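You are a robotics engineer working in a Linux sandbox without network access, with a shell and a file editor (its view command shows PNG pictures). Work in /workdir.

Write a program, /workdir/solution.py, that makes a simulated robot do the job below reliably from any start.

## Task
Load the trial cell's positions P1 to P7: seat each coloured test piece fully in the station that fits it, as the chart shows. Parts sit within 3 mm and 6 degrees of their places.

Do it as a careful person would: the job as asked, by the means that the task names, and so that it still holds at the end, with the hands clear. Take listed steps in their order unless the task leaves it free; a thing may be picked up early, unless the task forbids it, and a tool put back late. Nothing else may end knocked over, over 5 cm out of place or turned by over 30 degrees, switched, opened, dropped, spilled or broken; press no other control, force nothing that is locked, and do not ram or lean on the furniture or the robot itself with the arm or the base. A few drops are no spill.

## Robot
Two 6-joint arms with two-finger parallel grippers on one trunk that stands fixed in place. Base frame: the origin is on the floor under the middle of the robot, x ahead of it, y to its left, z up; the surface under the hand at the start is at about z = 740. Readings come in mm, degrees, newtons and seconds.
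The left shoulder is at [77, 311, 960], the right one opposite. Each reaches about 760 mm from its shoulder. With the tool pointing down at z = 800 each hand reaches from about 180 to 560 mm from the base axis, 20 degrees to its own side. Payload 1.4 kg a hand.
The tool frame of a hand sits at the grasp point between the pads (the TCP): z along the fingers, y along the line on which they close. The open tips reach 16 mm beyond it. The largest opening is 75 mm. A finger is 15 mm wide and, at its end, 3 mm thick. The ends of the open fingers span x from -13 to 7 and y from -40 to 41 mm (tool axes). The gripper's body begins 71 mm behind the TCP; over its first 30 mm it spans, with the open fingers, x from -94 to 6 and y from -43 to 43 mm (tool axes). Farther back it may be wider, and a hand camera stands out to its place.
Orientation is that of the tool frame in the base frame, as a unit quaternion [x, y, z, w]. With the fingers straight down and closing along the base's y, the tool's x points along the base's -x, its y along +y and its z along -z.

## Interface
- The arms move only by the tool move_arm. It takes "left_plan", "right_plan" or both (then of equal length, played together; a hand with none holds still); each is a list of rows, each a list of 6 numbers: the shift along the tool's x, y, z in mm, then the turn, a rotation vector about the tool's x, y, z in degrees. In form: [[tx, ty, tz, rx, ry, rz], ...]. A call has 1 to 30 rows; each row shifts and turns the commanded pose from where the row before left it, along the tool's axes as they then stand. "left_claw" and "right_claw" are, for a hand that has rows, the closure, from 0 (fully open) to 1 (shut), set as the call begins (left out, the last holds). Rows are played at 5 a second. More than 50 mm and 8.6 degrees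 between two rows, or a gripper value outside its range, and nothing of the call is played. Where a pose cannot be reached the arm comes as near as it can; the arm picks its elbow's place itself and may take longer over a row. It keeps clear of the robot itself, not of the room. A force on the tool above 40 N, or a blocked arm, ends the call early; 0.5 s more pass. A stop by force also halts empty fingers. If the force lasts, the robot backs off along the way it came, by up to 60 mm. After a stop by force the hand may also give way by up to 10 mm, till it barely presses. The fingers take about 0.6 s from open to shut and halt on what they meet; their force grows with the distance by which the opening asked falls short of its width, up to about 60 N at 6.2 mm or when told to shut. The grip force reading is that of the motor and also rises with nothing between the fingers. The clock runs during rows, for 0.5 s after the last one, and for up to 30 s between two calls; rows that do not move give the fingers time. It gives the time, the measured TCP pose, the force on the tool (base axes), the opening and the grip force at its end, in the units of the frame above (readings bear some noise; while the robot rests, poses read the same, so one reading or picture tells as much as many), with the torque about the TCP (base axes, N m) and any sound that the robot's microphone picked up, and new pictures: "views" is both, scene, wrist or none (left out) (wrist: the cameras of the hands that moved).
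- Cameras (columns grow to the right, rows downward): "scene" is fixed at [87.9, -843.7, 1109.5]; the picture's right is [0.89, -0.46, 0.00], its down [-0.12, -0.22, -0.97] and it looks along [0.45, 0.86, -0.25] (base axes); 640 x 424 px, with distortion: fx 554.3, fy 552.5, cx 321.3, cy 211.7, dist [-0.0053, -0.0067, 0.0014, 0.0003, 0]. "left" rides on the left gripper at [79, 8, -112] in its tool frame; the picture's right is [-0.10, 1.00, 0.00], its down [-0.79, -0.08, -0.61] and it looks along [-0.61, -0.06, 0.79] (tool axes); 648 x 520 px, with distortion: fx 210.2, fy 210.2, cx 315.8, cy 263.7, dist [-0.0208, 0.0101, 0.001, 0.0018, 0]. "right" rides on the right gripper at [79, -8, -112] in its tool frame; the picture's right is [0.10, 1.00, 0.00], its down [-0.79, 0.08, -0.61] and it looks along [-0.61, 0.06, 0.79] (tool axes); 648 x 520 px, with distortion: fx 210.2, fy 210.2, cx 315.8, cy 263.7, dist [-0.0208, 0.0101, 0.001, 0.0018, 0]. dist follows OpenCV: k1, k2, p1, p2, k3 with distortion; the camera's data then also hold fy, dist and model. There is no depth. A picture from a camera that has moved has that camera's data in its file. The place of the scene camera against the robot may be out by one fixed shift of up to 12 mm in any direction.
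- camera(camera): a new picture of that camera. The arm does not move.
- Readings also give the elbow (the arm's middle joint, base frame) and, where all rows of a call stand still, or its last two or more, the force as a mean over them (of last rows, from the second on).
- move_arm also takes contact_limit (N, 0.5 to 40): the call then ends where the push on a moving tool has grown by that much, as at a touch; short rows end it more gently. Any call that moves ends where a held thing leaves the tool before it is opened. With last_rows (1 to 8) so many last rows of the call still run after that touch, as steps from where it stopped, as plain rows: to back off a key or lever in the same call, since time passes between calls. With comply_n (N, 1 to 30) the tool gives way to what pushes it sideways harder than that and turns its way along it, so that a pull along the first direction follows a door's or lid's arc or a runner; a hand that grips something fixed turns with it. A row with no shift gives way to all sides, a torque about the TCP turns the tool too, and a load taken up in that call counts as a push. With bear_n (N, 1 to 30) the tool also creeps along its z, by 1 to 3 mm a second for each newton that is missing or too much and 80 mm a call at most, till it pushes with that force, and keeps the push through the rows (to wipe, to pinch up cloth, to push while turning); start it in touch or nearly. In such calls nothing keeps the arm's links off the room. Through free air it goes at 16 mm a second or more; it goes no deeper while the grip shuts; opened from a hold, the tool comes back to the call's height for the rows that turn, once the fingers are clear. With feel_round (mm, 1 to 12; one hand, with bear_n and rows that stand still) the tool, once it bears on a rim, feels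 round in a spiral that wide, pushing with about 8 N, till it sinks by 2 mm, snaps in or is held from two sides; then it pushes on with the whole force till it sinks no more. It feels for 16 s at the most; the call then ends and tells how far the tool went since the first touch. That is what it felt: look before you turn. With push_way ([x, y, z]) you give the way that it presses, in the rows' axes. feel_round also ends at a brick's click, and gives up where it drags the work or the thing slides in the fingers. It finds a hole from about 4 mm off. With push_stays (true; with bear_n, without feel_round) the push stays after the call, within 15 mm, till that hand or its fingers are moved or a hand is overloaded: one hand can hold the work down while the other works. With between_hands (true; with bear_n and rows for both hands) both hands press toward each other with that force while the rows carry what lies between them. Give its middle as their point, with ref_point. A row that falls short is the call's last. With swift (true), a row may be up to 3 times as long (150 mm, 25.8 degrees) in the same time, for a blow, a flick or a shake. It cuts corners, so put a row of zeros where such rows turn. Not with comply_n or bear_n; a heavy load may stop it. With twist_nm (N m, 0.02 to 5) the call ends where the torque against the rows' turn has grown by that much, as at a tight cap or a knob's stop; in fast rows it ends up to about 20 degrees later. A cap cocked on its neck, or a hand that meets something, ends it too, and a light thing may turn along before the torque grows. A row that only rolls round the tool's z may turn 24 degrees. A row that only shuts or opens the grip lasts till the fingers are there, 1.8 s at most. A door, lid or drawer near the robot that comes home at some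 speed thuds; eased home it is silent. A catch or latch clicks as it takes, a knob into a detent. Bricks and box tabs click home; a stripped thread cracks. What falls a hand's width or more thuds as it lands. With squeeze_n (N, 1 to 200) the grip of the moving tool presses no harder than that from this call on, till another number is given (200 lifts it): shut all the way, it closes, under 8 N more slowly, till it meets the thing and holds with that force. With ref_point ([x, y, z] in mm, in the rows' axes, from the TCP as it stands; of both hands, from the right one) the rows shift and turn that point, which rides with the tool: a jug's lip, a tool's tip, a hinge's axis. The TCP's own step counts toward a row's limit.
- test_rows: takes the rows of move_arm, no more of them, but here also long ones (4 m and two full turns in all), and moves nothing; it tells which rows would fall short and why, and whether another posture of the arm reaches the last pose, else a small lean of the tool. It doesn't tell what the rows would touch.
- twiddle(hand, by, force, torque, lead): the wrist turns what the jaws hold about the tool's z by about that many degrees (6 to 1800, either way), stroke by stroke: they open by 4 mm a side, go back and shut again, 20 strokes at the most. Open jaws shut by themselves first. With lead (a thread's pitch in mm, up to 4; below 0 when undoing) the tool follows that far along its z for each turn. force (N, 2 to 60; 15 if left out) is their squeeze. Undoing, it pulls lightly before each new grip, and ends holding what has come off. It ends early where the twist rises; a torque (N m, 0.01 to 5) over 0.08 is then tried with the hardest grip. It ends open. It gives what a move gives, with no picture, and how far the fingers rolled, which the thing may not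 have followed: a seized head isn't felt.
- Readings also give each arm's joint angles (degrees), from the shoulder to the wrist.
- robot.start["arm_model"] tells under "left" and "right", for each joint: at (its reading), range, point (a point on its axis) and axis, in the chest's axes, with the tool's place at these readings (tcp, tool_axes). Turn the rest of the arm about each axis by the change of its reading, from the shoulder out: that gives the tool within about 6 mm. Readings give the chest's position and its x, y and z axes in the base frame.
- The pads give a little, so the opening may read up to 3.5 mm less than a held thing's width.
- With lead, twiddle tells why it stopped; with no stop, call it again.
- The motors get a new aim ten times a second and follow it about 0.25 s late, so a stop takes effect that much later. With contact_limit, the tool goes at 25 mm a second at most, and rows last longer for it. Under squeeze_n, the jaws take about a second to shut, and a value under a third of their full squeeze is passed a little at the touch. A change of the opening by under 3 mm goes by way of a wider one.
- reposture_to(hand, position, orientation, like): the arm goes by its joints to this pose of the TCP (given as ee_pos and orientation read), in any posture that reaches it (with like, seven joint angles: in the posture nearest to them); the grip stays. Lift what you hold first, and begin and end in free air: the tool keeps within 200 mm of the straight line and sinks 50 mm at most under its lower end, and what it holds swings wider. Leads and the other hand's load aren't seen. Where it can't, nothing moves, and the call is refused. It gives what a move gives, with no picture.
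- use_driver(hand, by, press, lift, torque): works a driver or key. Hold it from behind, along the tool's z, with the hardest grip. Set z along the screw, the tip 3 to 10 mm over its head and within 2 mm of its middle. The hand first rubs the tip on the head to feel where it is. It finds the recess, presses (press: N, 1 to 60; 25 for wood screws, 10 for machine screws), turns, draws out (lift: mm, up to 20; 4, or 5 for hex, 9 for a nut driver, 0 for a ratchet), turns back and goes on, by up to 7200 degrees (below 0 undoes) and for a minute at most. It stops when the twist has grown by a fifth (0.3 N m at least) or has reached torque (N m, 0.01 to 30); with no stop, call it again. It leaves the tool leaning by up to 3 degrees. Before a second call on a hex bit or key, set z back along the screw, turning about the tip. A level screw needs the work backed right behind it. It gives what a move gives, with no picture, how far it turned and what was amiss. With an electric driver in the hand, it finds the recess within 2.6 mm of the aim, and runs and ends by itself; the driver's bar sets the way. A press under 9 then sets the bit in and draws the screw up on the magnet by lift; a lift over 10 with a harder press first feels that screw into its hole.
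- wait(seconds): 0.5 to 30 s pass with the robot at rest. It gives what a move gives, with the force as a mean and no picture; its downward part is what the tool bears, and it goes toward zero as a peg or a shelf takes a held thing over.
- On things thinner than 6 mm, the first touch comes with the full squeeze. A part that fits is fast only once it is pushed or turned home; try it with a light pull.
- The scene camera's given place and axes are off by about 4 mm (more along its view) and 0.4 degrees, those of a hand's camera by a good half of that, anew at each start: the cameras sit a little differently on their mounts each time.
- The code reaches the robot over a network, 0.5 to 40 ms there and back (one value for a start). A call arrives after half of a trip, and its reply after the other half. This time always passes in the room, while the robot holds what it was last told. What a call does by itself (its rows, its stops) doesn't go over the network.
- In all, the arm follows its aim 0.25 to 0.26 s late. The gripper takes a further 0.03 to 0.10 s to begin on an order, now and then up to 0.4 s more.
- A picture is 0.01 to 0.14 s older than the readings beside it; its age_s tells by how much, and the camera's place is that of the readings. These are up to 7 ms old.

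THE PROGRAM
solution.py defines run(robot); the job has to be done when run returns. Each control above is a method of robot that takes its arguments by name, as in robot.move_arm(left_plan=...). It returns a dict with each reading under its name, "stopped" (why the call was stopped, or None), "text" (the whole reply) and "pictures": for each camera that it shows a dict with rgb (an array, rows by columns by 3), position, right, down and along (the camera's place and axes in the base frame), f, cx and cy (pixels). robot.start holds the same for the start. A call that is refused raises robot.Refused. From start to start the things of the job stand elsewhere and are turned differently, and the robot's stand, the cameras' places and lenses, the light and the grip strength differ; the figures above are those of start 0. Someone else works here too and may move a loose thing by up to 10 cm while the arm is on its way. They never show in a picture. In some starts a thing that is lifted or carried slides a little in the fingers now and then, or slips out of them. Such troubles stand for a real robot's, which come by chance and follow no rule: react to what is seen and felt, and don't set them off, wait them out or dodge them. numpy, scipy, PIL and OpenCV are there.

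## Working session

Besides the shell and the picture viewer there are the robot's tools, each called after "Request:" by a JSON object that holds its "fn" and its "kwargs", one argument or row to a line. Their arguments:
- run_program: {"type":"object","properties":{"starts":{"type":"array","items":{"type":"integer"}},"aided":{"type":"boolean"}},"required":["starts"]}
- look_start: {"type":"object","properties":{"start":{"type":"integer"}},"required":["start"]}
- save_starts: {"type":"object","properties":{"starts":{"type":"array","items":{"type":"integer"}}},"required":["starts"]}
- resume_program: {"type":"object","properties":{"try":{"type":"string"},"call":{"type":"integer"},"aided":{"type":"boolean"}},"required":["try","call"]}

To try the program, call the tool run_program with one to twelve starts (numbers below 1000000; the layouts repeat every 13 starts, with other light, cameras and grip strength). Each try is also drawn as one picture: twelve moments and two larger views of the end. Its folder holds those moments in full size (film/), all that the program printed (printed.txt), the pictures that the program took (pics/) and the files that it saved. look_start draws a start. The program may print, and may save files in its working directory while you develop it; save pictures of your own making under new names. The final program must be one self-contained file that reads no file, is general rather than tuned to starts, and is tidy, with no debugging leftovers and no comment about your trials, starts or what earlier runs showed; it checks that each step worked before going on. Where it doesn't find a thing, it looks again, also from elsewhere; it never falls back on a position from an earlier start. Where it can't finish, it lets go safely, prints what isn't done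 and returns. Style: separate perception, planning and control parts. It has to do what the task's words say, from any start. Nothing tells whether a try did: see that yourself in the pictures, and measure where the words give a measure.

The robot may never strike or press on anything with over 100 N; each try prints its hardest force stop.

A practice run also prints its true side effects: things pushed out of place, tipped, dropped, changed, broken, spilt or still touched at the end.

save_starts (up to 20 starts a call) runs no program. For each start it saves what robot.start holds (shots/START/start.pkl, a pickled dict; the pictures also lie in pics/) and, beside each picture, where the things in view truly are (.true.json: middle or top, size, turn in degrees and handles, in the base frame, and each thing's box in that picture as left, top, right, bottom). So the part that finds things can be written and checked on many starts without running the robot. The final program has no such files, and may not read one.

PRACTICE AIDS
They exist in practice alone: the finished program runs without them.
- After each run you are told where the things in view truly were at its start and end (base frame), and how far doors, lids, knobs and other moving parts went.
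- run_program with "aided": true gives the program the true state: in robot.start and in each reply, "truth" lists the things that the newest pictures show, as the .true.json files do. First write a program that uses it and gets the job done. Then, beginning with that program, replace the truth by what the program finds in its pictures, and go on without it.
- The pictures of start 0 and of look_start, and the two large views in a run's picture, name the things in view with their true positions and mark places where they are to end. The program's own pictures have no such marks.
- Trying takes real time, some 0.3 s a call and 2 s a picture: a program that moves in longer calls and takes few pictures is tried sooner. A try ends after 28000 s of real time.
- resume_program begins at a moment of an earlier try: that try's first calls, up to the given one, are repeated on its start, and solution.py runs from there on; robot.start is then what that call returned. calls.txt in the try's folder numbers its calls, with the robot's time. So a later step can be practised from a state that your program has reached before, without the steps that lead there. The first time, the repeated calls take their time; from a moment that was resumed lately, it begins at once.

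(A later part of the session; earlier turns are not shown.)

```bash
cd /workdir; ls -la . dev src runs shots | head -120
```

```text
.:
total 44
drwxr-xr-x  9 agent agent 4096 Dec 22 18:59 .
drwxr-xr-x 22 root  root  4096 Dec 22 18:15 ..
drwxr-xr-x  3 agent agent 4096 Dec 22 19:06 dev
drwxr-xr-x  2 agent agent 4096 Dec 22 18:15 pics
drwxr-xr-x 13 agent agent 4096 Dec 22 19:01 runs
drwxr-xr-x 35 agent agent 4096 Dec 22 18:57 shots
-rw-r--r--  1 agent agent 1923 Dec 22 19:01 solution.py
drwxr-xr-x  2 agent agent 4096 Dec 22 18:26 src
drwxr-xr-x  3 agent agent 4096 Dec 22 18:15 start0
drwxr-xr-x  3 agent agent 4096 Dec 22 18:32 v

dev:
total 168
drwxr-xr-x 3 agent agent  4096 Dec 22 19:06 .
drwxr-xr-x 9 agent agent  4096 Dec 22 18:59 ..
drwxr-xr-x 2 agent agent  4096 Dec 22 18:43 __pycache__
-rw-r--r-- 1 agent agent   757 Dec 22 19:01 an1.py
-rw-r--r-- 1 agent agent  2961 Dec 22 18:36 ba.py
-rw-r--r-- 1 agent agent  1551 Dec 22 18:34 ba1.py
-rw-r--r-- 1 agent agent  4051 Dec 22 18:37 ba2.py
-rw-r--r-- 1 agent agent   466 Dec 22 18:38 ba3.py
-rw-r--r-- 1 agent agent  1312 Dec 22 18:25 bp.py
-rw-r--r-- 1 agent agent  1583 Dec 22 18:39 cal.py
-rw-r--r-- 1 agent agent  1335 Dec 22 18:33 cam.py
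-rw-r--r-- 1 agent agent   998 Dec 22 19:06 col.py
-rw-r--r-- 1 agent agent  1866 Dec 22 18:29 explore.py
-rw-r--r-- 1 agent agent  1566 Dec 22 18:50 findfix.py
-rw-r--r-- 1 agent agent  2601 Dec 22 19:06 fing.py
-rw-r--r-- 1 agent agent  4334 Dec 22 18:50 fix.pkl
-rw-r--r-- 1 agent agent  1204 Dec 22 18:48 gr.py
-rw-r--r-- 1 agent agent   706 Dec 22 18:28 grid.py
-rw-r--r-- 1 agent agent  2527 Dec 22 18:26 kin.py
-rw-r--r-- 1 agent agent   822 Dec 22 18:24 kin0.py
-rw-r--r-- 1 agent agent  1306 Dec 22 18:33 look.py
-rw-r--r-- 1 agent agent   951 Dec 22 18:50 pc.py
-rw-r--r-- 1 agent agent  9402 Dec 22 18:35 poses.pkl
-rw-r--r-- 1 agent agent  9402 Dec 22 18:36 poses1.pkl
-rw-r--r-- 1 agent agent 12347 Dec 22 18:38 poses2.pkl
-rw-r--r-- 1 agent agent 12347 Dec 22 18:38 poses3.pkl
-rw-r--r-- 1 agent agent   919 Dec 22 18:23 sheet.py
-rw-r--r-- 1 agent agent   686 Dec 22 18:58 stiff.py
-rw-r--r-- 1 agent agent  5774 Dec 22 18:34 trk.py
-rw-r--r-- 1 agent agent   251 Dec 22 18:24 z.py

runs:
total 52
drwxr-xr-x 13 agent agent 4096 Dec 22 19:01 .
drwxr-xr-x  9 agent agent 4096 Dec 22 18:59 ..
drwxr-xr-x  3 agent agent 4096 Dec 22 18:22 002_start1
drwxr-xr-x  4 agent agent 4096 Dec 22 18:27 003_start10
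drwxr-xr-x  4 agent agent 4096 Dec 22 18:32 004_start10
drwxr-xr-x  4 agent agent 4096 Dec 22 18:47 005_start10
drwxr-xr-x  4 agent agent 4096 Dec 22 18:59 007_start3
drwxr-xr-x  4 agent agent 4096 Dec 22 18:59 007_start5
drwxr-xr-x  4 agent agent 4096 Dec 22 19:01 008_start3
drwxr-xr-x  4 agent agent 4096 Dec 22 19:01 008_start5
drwxr-xr-x  4 agent agent 4096 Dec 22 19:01 008_start7
drwxr-xr-x  4 agent agent 4096 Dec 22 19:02 009_start3
drwxr-xr-x  4 agent agent 4096 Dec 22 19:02 009_start5

shots:
total 140
drwxr-xr-x 35 agent agent 4096 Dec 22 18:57 .
drwxr-xr-x  9 agent agent 4096 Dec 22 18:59 ..
drwxr-xr-x  3 agent agent 4096 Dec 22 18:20 0
drwxr-xr-x  3 agent agent 4096 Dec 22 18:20 1
drwxr-xr-x  3 agent agent 4096 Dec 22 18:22 10
drwxr-xr-x  3 agent agent 4096 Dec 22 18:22 11
drwxr-xr-x  3 agent agent 4096 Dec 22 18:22 12
drwxr-xr-x  3 agent agent 4096 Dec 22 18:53 13
drwxr-xr-x  3 agent agent 4096 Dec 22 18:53 14
drwxr-xr-x  3 agent agent 4096 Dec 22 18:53 15
drwxr-xr-x  3 agent agent 4096 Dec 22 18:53 16
drwxr-xr-x  3 agent agent 4096 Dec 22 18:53 17
drwxr-xr-x  3 agent agent 4096 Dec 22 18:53 18
drwxr-xr-x  3 agent agent 4096 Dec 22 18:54 19
drwxr-xr-x  3 agent agent 4096 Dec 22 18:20 2
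drwxr-xr-x  3 agent agent 4096 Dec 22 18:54 20
drwxr-xr-x  3 agent agent 4096 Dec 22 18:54 21
drwxr-xr-x  3 agent agent 4096 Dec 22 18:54 22
drwxr-xr-x  3 agent agent 4096 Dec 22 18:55 23
drwxr-xr-x  3 agent agent 4096 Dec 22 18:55 24
drwxr-xr-x  3 agent agent 4096 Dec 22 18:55 25
drwxr-xr-x  3 agent agent 4096 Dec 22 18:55 26
drwxr-xr-x  3 agent agent 4096 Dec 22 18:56 27
drwxr-xr-x  3 agent agent 4096 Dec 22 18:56 28
drwxr-xr-x  3 agent agent 4096 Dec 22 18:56 29
drwxr-xr-x  3 agent agent 4096 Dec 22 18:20 3
drwxr-xr-x  3 agent agent 4096 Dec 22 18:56 30
drwxr-xr-x  3 agent agent 4096 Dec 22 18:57 31
drwxr-xr-x  3 agent agent 4096 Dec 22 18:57 32
drwxr-xr-x  3 agent agent 4096 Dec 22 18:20 4
drwxr-xr-x  3 agent agent 4096 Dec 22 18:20 5
drwxr-xr-x  3 agent agent 4096 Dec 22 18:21 6
drwxr-xr-x  3 agent agent 4096 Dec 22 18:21 7
drwxr-xr-x  3 agent agent 4096 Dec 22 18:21 8
drwxr-xr-x  3 agent agent 4096 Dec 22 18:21 9

src:
total 8
drwxr-xr-x 2 agent agent 4096 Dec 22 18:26 .
drwxr-xr-x 9 agent agent 4096 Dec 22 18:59 ..
```

```bash
cd /workdir/dev; cat kin.py cam.py trk.py
```

```text
import numpy as np
from scipy.spatial.transform import Rotation as Ro
SIDE={'left':1,'right':-1}
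LIM=np.array([[-148,173],[-88,118],[2,175],[-88,88],[2,178],[-118,118]],float)
def rot(v): return Ro.from_rotvec(np.radians(v)).as_matrix()
def T(R=np.eye(3),p=(0,0,0)):
    M=np.eye(4);M[:3,:3]=R;M[:3,3]=p;return M
def inv(M): return T(M[:3,:3].T,-M[:3,:3].T@M[:3,3])
def rv(R): return np.degrees(Ro.from_matrix(R).as_rotvec())
def fk(hand,q):
    s=SIDE[hand]
    P=np.array([[60,300*s,0],[80,300*s,960],[80,300*s,1224],[325,300*s,1284],[399,300*s,1323.5],[434.3,300*s,1284]],float)
    A=np.array([[0,0,-s],[0,1,0],[0,1,0],[0,1,0],[0,0,s],[-s,0,0]],float)
    d=np.array(q)-[0,0,90,0,90,0]
    M=np.eye(4)
    for p,a,x in zip(P,A,d):
        r=rot(a*x);M=M@T(r,p-r@p)
    return M@T(np.array([[0,0,1],[0,1,0],[-1,0,0.]]),[565.3,300*s,1240])
def ik(hand,M):
    s=SIDE[hand];R=M[:3,:3]
    W=M[:3,3]-R@[44,0,166.3]-[60,300*s,960]
    az=np.arctan2(W[1],W[0]);c,sn=np.cos(az),np.sin(az)
    Rl=np.array([[c,sn,0],[-sn,c,0],[0,0,1]])@R
    z=Rl[:,2];pitch=np.arctan2(-z[2],z[0]);yaw=np.arcsin(z[1])
    R5=rot([0,np.degrees(pitch),0])@rot([0,0,np.degrees(yaw)])
    x=R5.T@Rl[:,0]
    roll=np.arctan2(x[1],-x[2])
    r=np.hypot(W[0],W[1])-20-74*np.cos(pitch);h=W[2]+74*np.sin(pitch)
    L1,L2=264,np.hypot(245,60);b=np.arctan2(60,245)
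    D=np.hypot(r,h);ce=(D*D-L1*L1-L2*L2)/(2*L1*L2)
    if abs(ce)>1: return None
    e=np.arccos(ce)
    q2=np.arctan2(r,h)-np.arctan2(L2*np.sin(e),L1+L2*ce)
    q3=e+b
    q4=pitch-(q2+q3-np.pi/2)
    return np.degrees([-s*az,q2,q3,q4,np.pi/2+s*yaw,-s*roll])
def pose(r,h): return T(Ro.from_quat(r[h+'_orientation']).as_matrix(),r[h+'_ee_pos'])
def joints(r,h): return np.delete(r[h+'_joint angles'],2)
def tool(p,az,tilt,roll=0,side=0):
    return T(rot([0,0,az])@rot([0,-tilt,0])@rot([side,0,0])@np.diag([-1.,1,-1])@rot([0,0,roll]),p)
if __name__=='__main__':
    import pickle
    np.set_printoptions(precision=2,suppress=True)
    for s in (0,3,4):
        d=pickle.load(open(f'shots/{s}/start.pkl','rb'))
        for h in SIDE:
            M=pose(d,h);q=joints(d,h);E=inv(M)@fk(h,q);print(E[:3,3],rv(E[:3,:3]),ik(h,M)-q)
    for h in SIDE:
      q=np.array([20,30,70,40,60,50.]);print(ik(h,fk(h,q)))
    for tilt in range(0,91,10):
        for z in (770,850):
            xs=[x for x in range(100,900,5) if (q:=ik('left',tool([x,300,z],0,tilt))) is not None and (q>LIM[:,0]).all() and (q<LIM[:,1]).all() and q[2]>22]
            print(tilt,z,xs[0]-60,xs[-1]-60,end=' | ')
        print()
import numpy as np,cv2,pickle
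from kin import *
class Cam:
    def __init__(s,p):
        s.rgb=p['rgb'];s.f=np.array([p['f'],p.get('fy',p['f'])]);s.c=np.array([p['cx'],p['cy']]);s.dist=np.array(p.get('dist',[0]*5),float)
        R=np.array([p['right'],p['down'],p['along']]).T;u,_,v=np.linalg.svd(R)
        s.read=T(u@v,p['position']);s.pose=s.read.copy()
    def proj_local(s,X):
        z=np.maximum(X[...,2],1e-3);x,y=X[...,0]/z,X[...,1]/z;r2=np.minimum(x*x+y*y,9);k1,k2,p1,p2,k3=s.dist
        g=1+r2*(k1+r2*(k2+r2*k3))
        return np.stack([x*g+2*p1*x*y+p2*(r2+2*x*x),y*g+p1*(r2+2*y*y)+2*p2*x*y],-1)*s.f+s.c
    def proj(s,X,pose=None):
        P=s.pose if pose is None else pose
        return s.proj_local((X-P[:3,3])@P[:3,:3])
    def rays(s,uv):
        K=np.array([[s.f[0],0,s.c[0]],[0,s.f[1],s.c[1]],[0,0,1]])
        n=cv2.undistortPoints(np.array(uv,float).reshape(-1,1,2),K,s.dist).reshape(-1,2)
        return np.c_[n,np.ones(len(n))]@s.pose[:3,:3].T
    def onz(s,uv,z):
        d=s.rays(uv);return s.pose[:3,3]+d*((z-s.pose[2,3])/d[:,2:])
def rect(c,x0,x1,y0,y1,z,k):
    # image: right=-y, up=+x
    Y,X=np.meshgrid(y1-(np.arange(int((y1-y0)*k))+.5)/k,x1-(np.arange(int((x1-x0)*k))+.5)/k)
    uv=c.proj(np.stack([X,Y,X*0+z],-1)).astype(np.float32)
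    return cv2.remap(c.rgb,uv[...,0],uv[...,1],cv2.INTER_CUBIC)
from cam import *
from scipy.ndimage import map_coordinates
def unit(v): return v/np.maximum(np.linalg.norm(v,axis=-1,keepdims=True),1e-9)
def ngon(r,n=32,phase=0):
    a=np.radians(phase)+2*np.pi*np.arange(n)/n
    return r*np.c_[np.cos(a),np.sin(a)]
def box2(a,b,c=0):
    a,b=a/2,b/2
    if not c: return np.array([[a,-b],[a,b],[-a,b],[-a,-b]],float)
    return np.array([[a,c-b],[a,b-c],[a-c,b],[c-a,b],[-a,b-c],[-a,c-b],[c-a,-b],[a-c,-b]],float)
def at(poly,z): return np.c_[poly,np.full(len(poly),float(z))]
def app(M,X): return X@M[:3,:3].T+M[:3,3]
class Model:
    """segments: A,B, n1,n2, kind (0 crease,1 silhouette only,2 bright inside,3 bright line), owner, tag"""
    def __init__(s): s.seg=[];s.solids=[];s.tag=0
    def add(s,A,B,n1,n2,kind,owner):
        n=len(A);b=lambda v:np.broadcast_to(v,(n,3))
        s.seg.append(np.c_[A,B,b(n1),b(n2),np.broadcast_to(kind,n),np.full(n,owner),np.full(n,s.tag)])
    def prism(s,poly,z0,z1,M=np.eye(4),top=None,rims=(0,0),sides=True):
        lo,hi=app(M,at(poly,z0)),app(M,at(poly if top is None else top,z1));up=M[:3,2]
        n=unit(np.cross(np.roll(lo,-1,0)-lo,hi-lo));k=len(s.solids)
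        N=np.vstack([n,up,-up]);s.solids.append((N,np.r_[(n*lo).sum(1),up@hi[0],-up@lo[0]],np.vstack([lo,hi])))
        if rims[0] is not None: s.add(lo,np.roll(lo,-1,0),n,-up,rims[0],k)
        if rims[1] is not None: s.add(hi,np.roll(hi,-1,0),n,up,rims[1],k)
        if sides:
            m=np.roll(n,1,0);s.add(lo,hi,n,m,((n*m).sum(1)>.6)*1 if sides==True else 0,k)
        return k
    def outline(s,poly,z,M=np.eye(4),kind=0,owner=-1):
        A=app(M,at(poly,z));s.add(A,np.roll(A,-1,0),M[:3,2],M[:3,2],kind,owner)
    def finish(s,step=4,counts=None):
        S=np.vstack(s.seg);L=np.linalg.norm(S[:,3:6]-S[:,:3],axis=1)
        s.counts=n=np.maximum(1,np.round(L/step)).astype(int) if counts is None else counts
        i=np.repeat(np.arange(len(S)),n);u=(np.arange(len(i))-np.repeat(np.cumsum(n)-n,n)+.5)/n[i]
        S=S[i];s.P=S[:,:3]+u[:,None]*(S[:,3:6]-S[:,:3]);s.D=unit(S[:,3:6]-S[:,:3]);s.n1=S[:,6:9];s.n2=S[:,9:12]
        s.kind,s.owner,s.tags=S[:,12:].astype(int).T
        return s
    def hides(s,eye,P,owner=None):
        hid=np.zeros(len(P),bool);d=eye-P;L=np.linalg.norm(d,axis=1);d=d/L[:,None]
        for k,(N,o,V) in enumerate(s.solids):
            c=V.mean(0);r=np.linalg.norm(V-c,axis=1).max();w=c-P;t=np.clip((w*d).sum(1),0,L)
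            j=np.flatnonzero((((w-t[:,None]*d)**2).sum(1)<r*r)&~hid&(True if owner is None else owner!=k))
            if not len(j): continue
            a=d[j]@N.T;b=(o-P[j]@N.T)/np.where(np.abs(a)<1e-9,1e-9,a)
            t0=np.where(a<=-1e-9,b,0).max(1).clip(0);t1=np.minimum(np.where(a>-1e-9,b,1e9).min(1),L[j])
            hid[j]=(t1>t0)&(t1>1)
        return hid
    def visible(s,eye):
        v=unit(eye-s.P);a=(v*s.n1).sum(1);b=(v*s.n2).sum(1)
        j=np.flatnonzero(np.where(s.kind==1,a*b<0,np.maximum(a,b)>.08))
        return j[~s.hides(eye,s.P[j],s.owner[j])]
def prep(c):
    if not hasattr(c,'img'): c.img=cv2.GaussianBlur(c.rgb.astype(np.float32),(0,0),.5)
    return c.img
def search(c,uv,nrm,kind,reach,floor=4):
    """best edge offset along nrm; nrm points to inside for kind 2"""
    img=prep(c);s=np.arange(-reach-1.5,reach+1.51,.5);tan=nrm[:,::-1]*[1,-1]
    prof=0
    for k in (-1,0,1):
        g=((uv+k*tan)[:,None]+s[None,:,None]*nrm[:,None]).astype(np.float32)
        prof=prof+cv2.remap(img,g[...,0],g[...,1],cv2.INTER_LINEAR,borderMode=cv2.BORDER_REPLICATE)/3
    d=(prof[:,2:]-prof[:,:-2])[:,1:-1];lum=prof.mean(2)
    mag=np.sqrt((d*d).mean(2))
    mag=np.where((kind==2)[:,None],d.mean(2).clip(0),mag)
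    lp=np.pad(lum,((0,0),(2,2)),mode='edge')
    mag=np.where((kind==3)[:,None],(lum[:,2:-2]-np.maximum(lp[:,:-8],lp[:,8:])).clip(0),mag)
    x=s[3:-3];m=mag[:,1:-1]
    peak=(m>=mag[:,:-2])&(m>mag[:,2:])&(m>floor)
    score=peak*np.sqrt(m)*np.exp(-.5*(x/(.6*reach))**2)
    k=score.argmax(1);i=np.arange(len(k));a,b,e=mag[i,k],mag[i,k+1],mag[i,k+2]
    off=x[k]+.25*(a-e)/np.minimum(a-2*b+e,-1e-6)
    return off,np.where(score[i,k]>0,b,0)
def match(c,m,pose,reach,mask=None):
    j=m.visible(pose[:3,3]);X=app(inv(pose),m.P[j]);uv=c.proj_local(X);H,W=c.rgb.shape[:2]
    ok=(X[:,2]>20)&(uv>4).all(1)&(uv<[W-5,H-5]).all(1)&(np.hypot(X[:,0],X[:,1])<2.2*X[:,2]);j=j[ok];uv=uv[ok]
    if mask is not None:
        ok=~mask[uv[:,1].astype(int),uv[:,0].astype(int)];j=j[ok];uv=uv[ok]
    if not len(j): return j,uv,uv,np.zeros(0),np.zeros(0)
    t=unit(c.proj(m.P[j]+m.D[j]*.5,pose)-uv);n=t[:,::-1]*[1,-1]
    off,st=search(c,uv,n,m.kind[j],reach)
    return j,uv,n,off,st
def delta(x): return T(rot(x[3:6]),x[:3])
def jac(c,P,n,pose):
    X=app(inv(pose),P);z=X[:,2:];g=np.c_[n*c.f/z,-((n*c.f*X[:,:2]).sum(1,keepdims=True))/z**2]
    return np.c_[-g,-np.radians(1)*np.cross(X,g)]
def track(c,m,pose,reaches=(14,10,6,4,3,2,2),mask=None):
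    for reach in reaches:
        j,uv,n,off,st=match(c,m,pose,reach,mask);k=st>0
        J=jac(c,m.P[j[k]],n[k],pose);r=off[k];w0=np.minimum(st[k],25)/25*np.where(m.kind[j[k]]>=2,3,1);x=np.zeros(6)
        for it in range(8):
            w=w0/(1+((r-J@x)/(reach*(.5 if it<3 else .2)))**2)
            x=np.linalg.solve((J.T*w)@J+np.diag([.01]*3+[.1]*3),(J.T*w)@r)
        pose=pose@delta(x)
    return pose,np.mean(k&(np.abs(off)<1))
def gmask(c):
    H,W=c.rgb.shape[:2];m=np.zeros((H,W),np.uint8)
    cv2.fillPoly(m,[np.array([(258,222),(280,222),(284,335),(360,335),(362,220),(385,220),(470,290),(512,345),(460,420),(430,520),(240,520),(190,420),(145,345),(185,290)])],1)
    return m>0
def draw(c,m,pose,im,pr,mask=None):
    j=m.visible(pose[:3,3])
    for p in pr(m.P[j]):
        if np.abs(p).max()<5000: cv2.circle(im,tuple((p*8).astype(int)),5,(255,0,0),-1,cv2.LINE_AA,3)
    return im
```

```bash
cd /workdir/dev; cat ba2.py ba.py findfix.py fing.py cal.py look.py
```

```text
from ba import *
import sys
P0=dict(W=448,xf=-70.7,xb=168,pitch=110,lw=28.3,lh=18.3,l1=-52.9,l2=50.1,row=95.8,
 x1=0,y1=165,z1=25,a1=0,b1=0,c1=0, x2=96,y2=110,z2=74.5,a2=0,b2=0,c2=30, x3=0,y3=55,z3=23.5,a3=0,b3=0,c3=0,
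 x4=86,y4=0,z4=89.5,a4=0,b4=-20,c4=90, x5=0,y5=-55,z5=28,a5=0,b5=0,c5=-70, x6=92,y6=-110,z6=61,a6=8,b6=-8,c6=-80, x7=0,y7=-165,z7=28,a7=0,b7=0,c7=50,
 ro1=26,ri1=19,h1=25, o2=46.5,i2=32,h2=27, ro3=25,t3=6,rp3=9,hp3=31.5,rt3=7.5, ro4=31,ri4=17,rs4=24,h4=28,
 f5=24,t5=10,g5=16,w5=30,u5=13,d5=21,L5=70,W5=36, L6=62,W6=34,l6=48,w6=20,h6=26, L7=76,W7=36,t7=6,s7=19,rp7=5,hp7=20,rt7=4, rf=20,hf=4,rc=12,
 gx=164,gy=218,gs=85,gh=88,gw=10,gr=7)
def frame(p,k): return T(rot([p[f'a{k}'],p[f'b{k}'],0])@rot([0,0,p[f'c{k}']]),[p[f'x{k}'],p[f'y{k}'],p[f'z{k}']])
def build(p,counts=None):
    m=Model()
    for k in range(7):
        y=(3-k)*p['pitch']/2
        m.outline(box2(p['lh'],p['lw'])+[p['l2'] if k%2 else p['l1'],y],0,kind=2)
        if k<6:
            a=np.array([[p['row']*(k%2),y,0]]);b=np.array([[p['row']*(1-k%2),y-p['pitch']/2,0]])
            m.add(a+(b-a)*.25,a+(b-a)*.75,[0,0,1],[0,0,1],3,-1)
    A=np.array([[75,p['W']/2,0],[p['xf'],p['W']/2,0],[p['xf'],-p['W']/2,0],[75,-p['W']/2,0]])
    m.add(A[:-1],A[1:],[0,0,1],[0,0,1],0,-1)
    for k in (2,4,6):
        M=T(p=[p['row'],(4-k)*55,0]);m.prism(ngon(p['rf']),0,p['hf'],M,rims=(None,0),sides=False);m.prism(ngon(p['rc']),p['hf'],p[f'z{k}']-26,M,rims=(None,None))
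    m.tag=1;M=frame(p,1);k=m.prism(ngon(p['ro1']),-p['h1'],0,M,rims=(None,0));m.outline(ngon(p['ri1']),0,M,owner=k)
    m.tag=2;M=frame(p,2);k=m.prism(box2(p['o2'],p['o2'],3),-p['h2'],0,M,rims=(1,0));m.outline(box2(p['i2'],p['i2']),0,M,owner=k)
    m.tag=3;M=frame(p,3);m.prism(ngon(p['ro3']),-p['t3'],0,M,rims=(1,0));m.prism(ngon(p['rp3'],24),0,p['hp3']-2,M,rims=(None,None));m.outline(ngon(p['rt3'],12),p['hp3'],M)
    m.tag=4;M=frame(p,4);k=m.prism(ngon(p['ro4']),-p['h4'],0,M,rims=(1,0));m.outline(ngon(p['ri4'],6),0,M,owner=k)
    for c in ngon(p['rs4'],6): m.outline(ngon(3,6)[::-1]+c,0.5,M,owner=k)
    m.tag=5;M=frame(p,5);m.prism(box2(p['L5'],p['W5'],3),-p['z5'],-p['d5'],M,rims=(None,0),sides=False)
    for s in(-1,1):
        m.prism(box2(p['t5'],p['g5'])+[s*p['f5'],0],-p['d5'],0,M,rims=(None,0),sides=False)
        for t in(-1,1): m.prism(box2(p['t5'],(p['w5']-p['g5'])/2)+[s*p['f5'],t*(p['w5']+p['g5'])/4],-p['d5'],p['u5'],M,rims=(None,1))
    m.tag=6;M=frame(p,6);k=m.prism(box2(p['L6'],p['W6'],3),-p['h6'],0,M,rims=(1,0));m.outline(box2(p['l6'],p['w6']),0,M,owner=k)
    m.tag=7;M=frame(p,7);m.prism(box2(p['L7'],p['W7'],5),-p['t7'],0,M,rims=(1,0),sides=False)
    for s in(-1,1): m.prism(ngon(p['rp7'],16)+[s*p['s7'],0],0,p['hp7']-1.5,M,rims=(None,None));m.outline(ngon(p['rt7'],8)+[s*p['s7'],0],p['hp7'],M)
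    m.tag=8
    for x,y in [(p['gx'],0),(p['gx'],p['gy']),(p['gx'],-p['gy']),(p['gs'],p['gy']),(p['gs'],-p['gy'])]: m.prism(box2(p['gw'],p['gw'])+[x,y],0,p['gh'],rims=(None,1),sides=True)
    m.prism(box2(p['gr'],2*p['gy'])+[p['gx'],0],p['gh']-p['gr']-1,p['gh']-1,rims=(1,1),sides=False)
    for s in(-1,1): m.prism(box2(p['gx']-p['gs'],p['gr'])+[(p['gx']+p['gs'])/2,s*p['gy']],p['gh']-p['gr']-1,p['gh']-1,rims=(1,1),sides=False)
    return m.finish(3,counts)
L=[(1,25),(1,8),(2,6),(2,38),(3,10),(3,19),(4,55),(4,1),(5,55),(5,14),(6,27),(6,32),(7,42),(7,43),(8,9),(8,33)]
def show(cams,poses,p):
    m=build(p);ims=[]
    for s,i in L:
        im,pr=virt(cams[i],frame(p,s)[:3,3] if s<8 else [120,200*(1 if i==9 else -1),50],100 if s<8 else 170,n=330,pose=poses[i]);ims.append(draw(cams[i],m,poses[i],gamma(im),pr))
    sheet(ims,4)
if __name__=='__main__':
    cams,log=load();poses=pickle.load(open('poses1.pkl','rb'))
    posek=[a+str(k) for k in range(1,8) for a in 'xyzabc' if a+str(k) not in('c1','c3')]
    p,poses=adjust(cams,poses,build,P0,posek+['gx','gy','gs','gh'],(5,5,4,4,3,3),True)
    p,poses=adjust(cams,poses,build,p,[k for k in p if k not in('pitch','c1','c3','h1','x1','xb')],(3,3,2,2,2))
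    pickle.dump((p,poses),open('poses2.pkl','wb'));show(cams,poses,p)
from trk import *
from look import *
np.set_printoptions(precision=2,suppress=True,linewidth=150)
def adjust(cams,poses,build,p,free,reaches,fixposes=False,masks=None):
    p=dict(p)
    for reach in reaches:
        m=build(p);dP=[]
        for k in free:
            q=dict(p);q[k]+=.01;dP.append((build(q,m.counts).P-m.P)/.01)
        dP=np.array(dP);nf=len(free);blocks=[];qs=[]
        for i,(c,pose) in enumerate(zip(cams,poses)):
            j,uv,n,off,st=match(c,m,pose,reach,gmask(c) if masks is None else masks[i]);k=st>0
            qs.append(np.mean(k&(np.abs(off)<.7)) if len(k) else 0)
            J=jac(c,m.P[j[k]],n[k],pose);G=np.einsum('ni,fni->nf',-J[:,:3]@pose[:3,:3].T,dP[:,j[k]])
            blocks.append((J,G,off[k],np.minimum(st[k],25)/25*np.where(m.kind[j[k]]>=2,3,1)))
        xs=np.zeros((len(cams),6));y=np.zeros(nf)
        for it in range(6):
            S=np.eye(nf)*.05;b=np.zeros(nf);keep=[]
            for (J,G,r,w0),x in zip(blocks,xs):
                w=w0/(1+((r-J@x-G@y)/(reach*(.5 if it<2 else .2)))**2)
                A=np.linalg.inv((J.T*w)@J+np.diag([.01]*3+[.1]*3)+fixposes*1e9*np.eye(6));B=(J.T*w)@G;e=(J.T*w)@r
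                S+=(G.T*w)@G-B.T@A@B;b+=(G.T*w)@r-B.T@A@e;keep.append((A,B,e))
            y=np.linalg.solve(S,b);xs=np.array([A@(e-B@y) for A,B,e in keep])
        poses=[a@delta(x) for a,x in zip(poses,xs)]
        for k,v in zip(free,y): p[k]+=v
    print({k:round(float(p[k]),2) for k in free});print('q',np.array(qs))
    return p,poses
def load():
    st,log=pickle.load(open('../runs/004_start10/log.pkl','rb'))
    return [Cam(r['pictures'][h]) for h,B,r in log if h in r['pictures']],log
if __name__=='__main__':
    import ba1
    cams,log=load();poses=pickle.load(open('poses.pkl','rb'))
    p=dict(ba1.P0,xf=-66)
    p,poses=adjust(cams,poses,ba1.build,p,['W','xf','lw','lh','l1','l2','row'],(8,6,5,4,3,3,2,2))
    pickle.dump(poses,open('poses1.pkl','wb'))
    # search for the station tops
    G=[]
    for c in cams:
        g=prep(c);a=np.sqrt((cv2.Sobel(g,-1,1,0)**2+cv2.Sobel(g,-1,0,1)**2).mean(2));a[gmask(c)]=0;G.append(np.minimum(a,150))
    def score(P):
        s=[]
        for c,pose,g in zip(cams,poses,G):
            uv=c.proj(P,pose).astype(np.float32);s.append(cv2.remap(g,uv[...,0],uv[...,1],cv2.INTER_LINEAR))
        return np.mean(s,0)
    ims=[]
    for k in range(7):
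        g=np.arange(-45,45,.5);Y,X=np.meshgrid(-g+(3-k)*55,-g+p['row']*(k%2))
        zs=np.arange(10,110,1.5);S=[score(np.stack([X,Y,X*0+z],-1)) for z in zs];v=np.array([np.mean(cv2.Laplacian(cv2.GaussianBlur(s,(0,0),1.5),-1)**2) for s in S])
        pk=[i for i in np.argsort(-v) if 0<i<len(v)-1 and v[i]>v[i-1] and v[i]>v[i+1]][:2]
        print(k+1,zs[pk],v[pk])
        for i in (pk*2)[:2]:
            im=cv2.cvtColor(cv2.resize((S[i]/S[i].max()*255).astype(np.uint8),None,fx=2,fy=2),cv2.COLOR_GRAY2RGB);cv2.putText(im,f'P{k+1} z{zs[i]}',(3,15),0,.5,(255,0,0));ims.append(im)
    sheet(ims,4)
from ba2 import *
from scipy.signal import fftconvolve
p,_=pickle.load(open('poses3.pkl','rb'));m=build(p)
def find(c):
    k=.2;im=rect(c,-300,1100,-1000,1000,752,k).astype(np.float32)+4
    b=np.log(im[...,2]/im[...,0]);b-=np.median(b[im.sum(2)>150]);blue=((b>.22)&(im.sum(2)>60))*1.
    best=[]
    for yaw in range(-90,90,3):
        g=np.arange(-60,61)/k;Y,X=np.meshgrid(-g,-g);a=np.radians(yaw);u=X*np.cos(a)+Y*np.sin(a);v=Y*np.cos(a)-X*np.sin(a)
        t=((u>-71)&(u<165)&(abs(v)<224))*2.-((u>-100)&(u<195)&(abs(v)<254));t[t<0]*=1.5
        s=cv2.filter2D(blue,-1,t,borderType=cv2.BORDER_CONSTANT);i,j=np.unravel_index(s.argmax(),s.shape)
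        best.append((s.max(),1100-(i+.5)/k,1000-(j+.5)/k,yaw))
    return max(best)
out={};ims=[]
for s in range(13):
    d=pickle.load(open(f'../shots/{s}/start.pkl','rb'));c=Cam(d['pictures']['scene'])
    sc,x,y,yaw=find(c);best=None;rng=np.random.default_rng(0)
    for t in range(12):
        e=rng.normal(size=3)*[6,6,1.5]*(t>0)
        P,q=track(c,m,inv(T(rot([0,0,yaw+e[2]]),[x+e[0],y+e[1],752]))@c.read,(6,4,3,2,2))
        if best is None or q>best[1]: best=P,q
    F=c.read@inv(best[0]);print(s,round(sc),x,y,yaw,F[:3,3],rv(F[:3,:3]),round(best[1],2));out[s]=best[0],F
    c.pose=best[0];im=gamma(rect(c,-500,500,-750,750,-12,.26),.7)
    for a in range(-400,500,100):
        for b in range(-700,800,100): cv2.circle(im,(int((750-b)*.26),int((500-a)*.26)),2 if a==b==0 else 1,(255,0,0),-1)
    cv2.putText(im,str(s),(3,15),0,.5,(255,255,0));ims.append(im)
pickle.dump(out,open('fix.pkl','wb'));sheet(ims,4)
from ba import *
Z=[14,8,0,-8,-20,-35,-50,-60]
P0={f't{i}':t for i,t in enumerate([3,4,6,8,14,20,25,26])}
P0.update({f'b{i}':b for i,b in enumerate([-6,-11,-17,-24,-34,-48])});P0.update(xf=6,zb=-62,ry=3,tip=16,g=37.5)
def build(p,counts=None):
    m=Model();e=[1,0,-.5]
    for s in(-1,1):
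        O=np.array([[p['xf'],s*(p['g']+p[f't{i}']),z] for i,z in enumerate(Z)]);I=np.array([[p[f'b{i}'],s*p['g'],z] for i,z in enumerate(Z[:6])])
        for A in(O,I): m.add(A[:-1],A[1:],e,e,0,-1)
        m.add(np.array([[p['xf'],s*(p['g']+.5),p['tip']]]),np.array([[p['xf'],s*(p['g']+2),p['tip']]]),e,e,0,-1)
    for s in(-1,1): m.add(np.array([[p['xf'],18*s,p['zb']]]),np.array([[p['xf'],33*s,p['zb']]]),e,e,0,-1)
    return m.finish(2,counts)
if __name__=='__main__':
    cams=[];poses=[];H=[]
    for s in range(33):
        d=pickle.load(open(f'../shots/{s}/start.pkl','rb'))
        for h in SIDE: c=Cam(d['pictures'][h]);cams.append(c);poses.append(inv(pose(d,h))@c.read);H.append(h)
    nom=[a.copy() for a in poses];print(np.mean(nom[::2],0).round(4).tolist(),np.std(nom[::2],0).max(),np.mean(nom[1::2],0).round(4).tolist(),{(c.f[0],*c.c) for c in cams})
    def fit(c,m,P0,P,reaches):
        for reach in reaches:
            j,uv,n,off,st=match(c,m,P,reach);k=st>0;J=jac(c,m.P[j[k]],n[k],P);r=off[k];x=np.zeros(6);E=inv(P0)@P;e=np.r_[E[:3,3],rv(E[:3,:3])];L=np.diag([1/9]*3+[1/.06]*3)*.5
            for it in range(8):
                w=np.minimum(st[k],25)/25/(1+((r-J@x)/(reach*(.5 if it<3 else .2)))**2);x=np.linalg.solve((J.T*w)@J+L,(J.T*w)@r-L@e)
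            P=P@delta(x)
        return P,np.mean(k&(abs(off)<.7))
    p=P0
    for rnd in range(5):
        m=build(p);R=[fit(c,m,a,a,(14,10,6,4,3,2,2)) for c,a in zip(cams,nom)];poses=[r[0] for r in R]
        E=np.array([np.r_[(b-a)[:3,3],rv(b[:3,:3]@a[:3,:3].T)] for a,b in zip(nom,poses)]);print(E.mean(0),E.std(0),np.sort([r[1] for r in R])[[0,1,2,30]])
        poses=[T(rot(-E.mean(0)[3:])@a[:3,:3],a[:3,3]-E.mean(0)[:3]) for a in poses]
        import io,contextlib
        with contextlib.redirect_stdout(io.StringIO()): p,_=adjust(cams,poses,build,p,[k for k in p if k not in('xf','ry','g')],(5,3,2) if rnd<2 else (2,2),True,[None]*len(cams))
    print({k:round(float(v),1) for k,v in p.items()});print(E[20:22]);print(E[::2].mean(0),E[1::2].mean(0))
    m=build(p);ims=[]
    for i in (20,21,4,7):
        c=cams[i];P=fit(c,m,nom[i],nom[i],(14,10,6,4,3,2,2))[0];im=gamma(cv2.resize(c.rgb[215:385,135:515],None,fx=2,fy=2,interpolation=cv2.INTER_CUBIC));ims.append(draw(c,m,P,im,lambda X:(c.proj(X,P)-[135,215])*2+.5))
    sheet(ims,2)
from ba import *
from scipy.optimize import least_squares
cams,log=load();p,poses=pickle.load(open('poses3.pkl','rb'))
idx=[i for i in range(len(log)) if i not in(28,57)]
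H=[log[i][0] for i in idx];Q=np.array([joints(log[i][2],log[i][0]) for i in idx]);QC=np.array([ik(log[i][0],log[i][1]) for i in idx])
TC=[inv(pose(log[i][2],log[i][0]))@cams[i].read for i in idx]
print(np.std([t[:3,3] for t,h in zip(TC,H) if h=='left'],0),TC[0],TC[-1])
# per picture: joint error that explains the true pose
def res(x,mode,show=False):
    F=T(rot(x[3:6]),x[:3]);out=[]
    for n,i in enumerate(idx):
        h=H[n];y=x[6:36] if h=='left' else x[36:66];q=Q[n]
        a=np.radians(q[1]);b=np.radians(q[1]+q[2]-90-13.8)
        M=fk(h,q);com=M@[-20,0,-120,1];az=-SIDE[h]*np.radians(q[0]);rr=(com[0]-60)*np.cos(az)+(com[1]-300*SIDE[h])*np.sin(az)
        t2=(rr-20)/400;t3=(rr-20-264*np.sin(a))/250;t4=(rr-20-264*np.sin(a)-252*np.cos(b))/100
        dq=y[:6]+(mode>0)*np.array([0,y[12]*t2,y[13]*t3,y[14]*t4,0,0])+(mode>1)*y[15:21]*np.sign(Q[n]-QC[n])+(mode>2)*y[21:27]*(Q[n]-QC[n])
        C=fk(h,q+dq)@inv(M)@cams[i].read@delta(y[6:12])
        E=inv(C)@F@poses[i];out.append(np.r_[E[:3,3],rv(E[:3,:3])*4])
    out=np.array(out)
    if show: return out
    return np.r_[out.ravel(),x[6:]*.2,x[3:5]*10,(x[2]-752)*.1]
for mode in range(4):
    x=np.zeros(66);x[:3]=500,0,752
    s=least_squares(res,x,args=(mode,),loss='soft_l1');o=res(s.x,mode,True)/[1,1,1,4,4,4]
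    print(mode,'rms',o.std(0),'med',np.median(np.abs(o),0),'F',s.x[:6]);print(s.x[6:33]);print(s.x[36:63])
print(np.c_[Q-QC,o][::2])
from cam import *
def virt(c,target,span,n=380,up=(0,0,1),pose=None):
    P=c.pose if pose is None else pose
    o=P[:3,3];z=np.array(target,float)-o;d=np.linalg.norm(z);z/=d
    x=np.cross(z,up);x/=np.linalg.norm(x);y=np.cross(z,x)
    g=((np.arange(n)+.5)/n-.5)*span
    U,V=np.meshgrid(g,g)
    uv=c.proj(o+z*d+U[...,None]*x+V[...,None]*y,P).astype(np.float32)
    im=cv2.remap(c.rgb,uv[...,0],uv[...,1],cv2.INTER_CUBIC)
    def pr(X):
        X=X-o;w=X@z;return np.stack([X@x/w*d,X@y/w*d],-1)/span*n+n/2-.5
    return im,pr
def gamma(im,g=.6): return (255*(im/255.)**g).astype(np.uint8)
def sheet(ims,cols,out='../v/g.png'):
    ims=list(ims)
    while len(ims)%cols: ims.append(ims[0]*0)
    cv2.imwrite(out,np.vstack([np.hstack(ims[k:k+cols]) for k in range(0,len(ims),cols)])[...,::-1])
if __name__=='__main__':
    st,log=pickle.load(open('../runs/004_start10/log.pkl','rb'))
    S={1:(510,165,770),2:(610,108,810),3:(508,55,785),4:(607,-3,825),5:(505,-57,780),6:(604,-115,800),7:(502,-168,790)}
    L=[(1,25),(1,8),(2,6),(2,38),(3,10),(3,19),(4,55),(4,1),(5,55),(5,54),(5,14),(5,30),(6,27),(6,32),(7,42),(7,43)]
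    ims=[]
    for s,i in L:
        im=gamma(virt(Cam(log[i][2]['pictures'][log[i][0]]),S[s],110)[0]);cv2.putText(im,f'P{s} {i}',(3,15),0,.5,(255,0,0));ims.append(im)
    sheet(ims,4)
```

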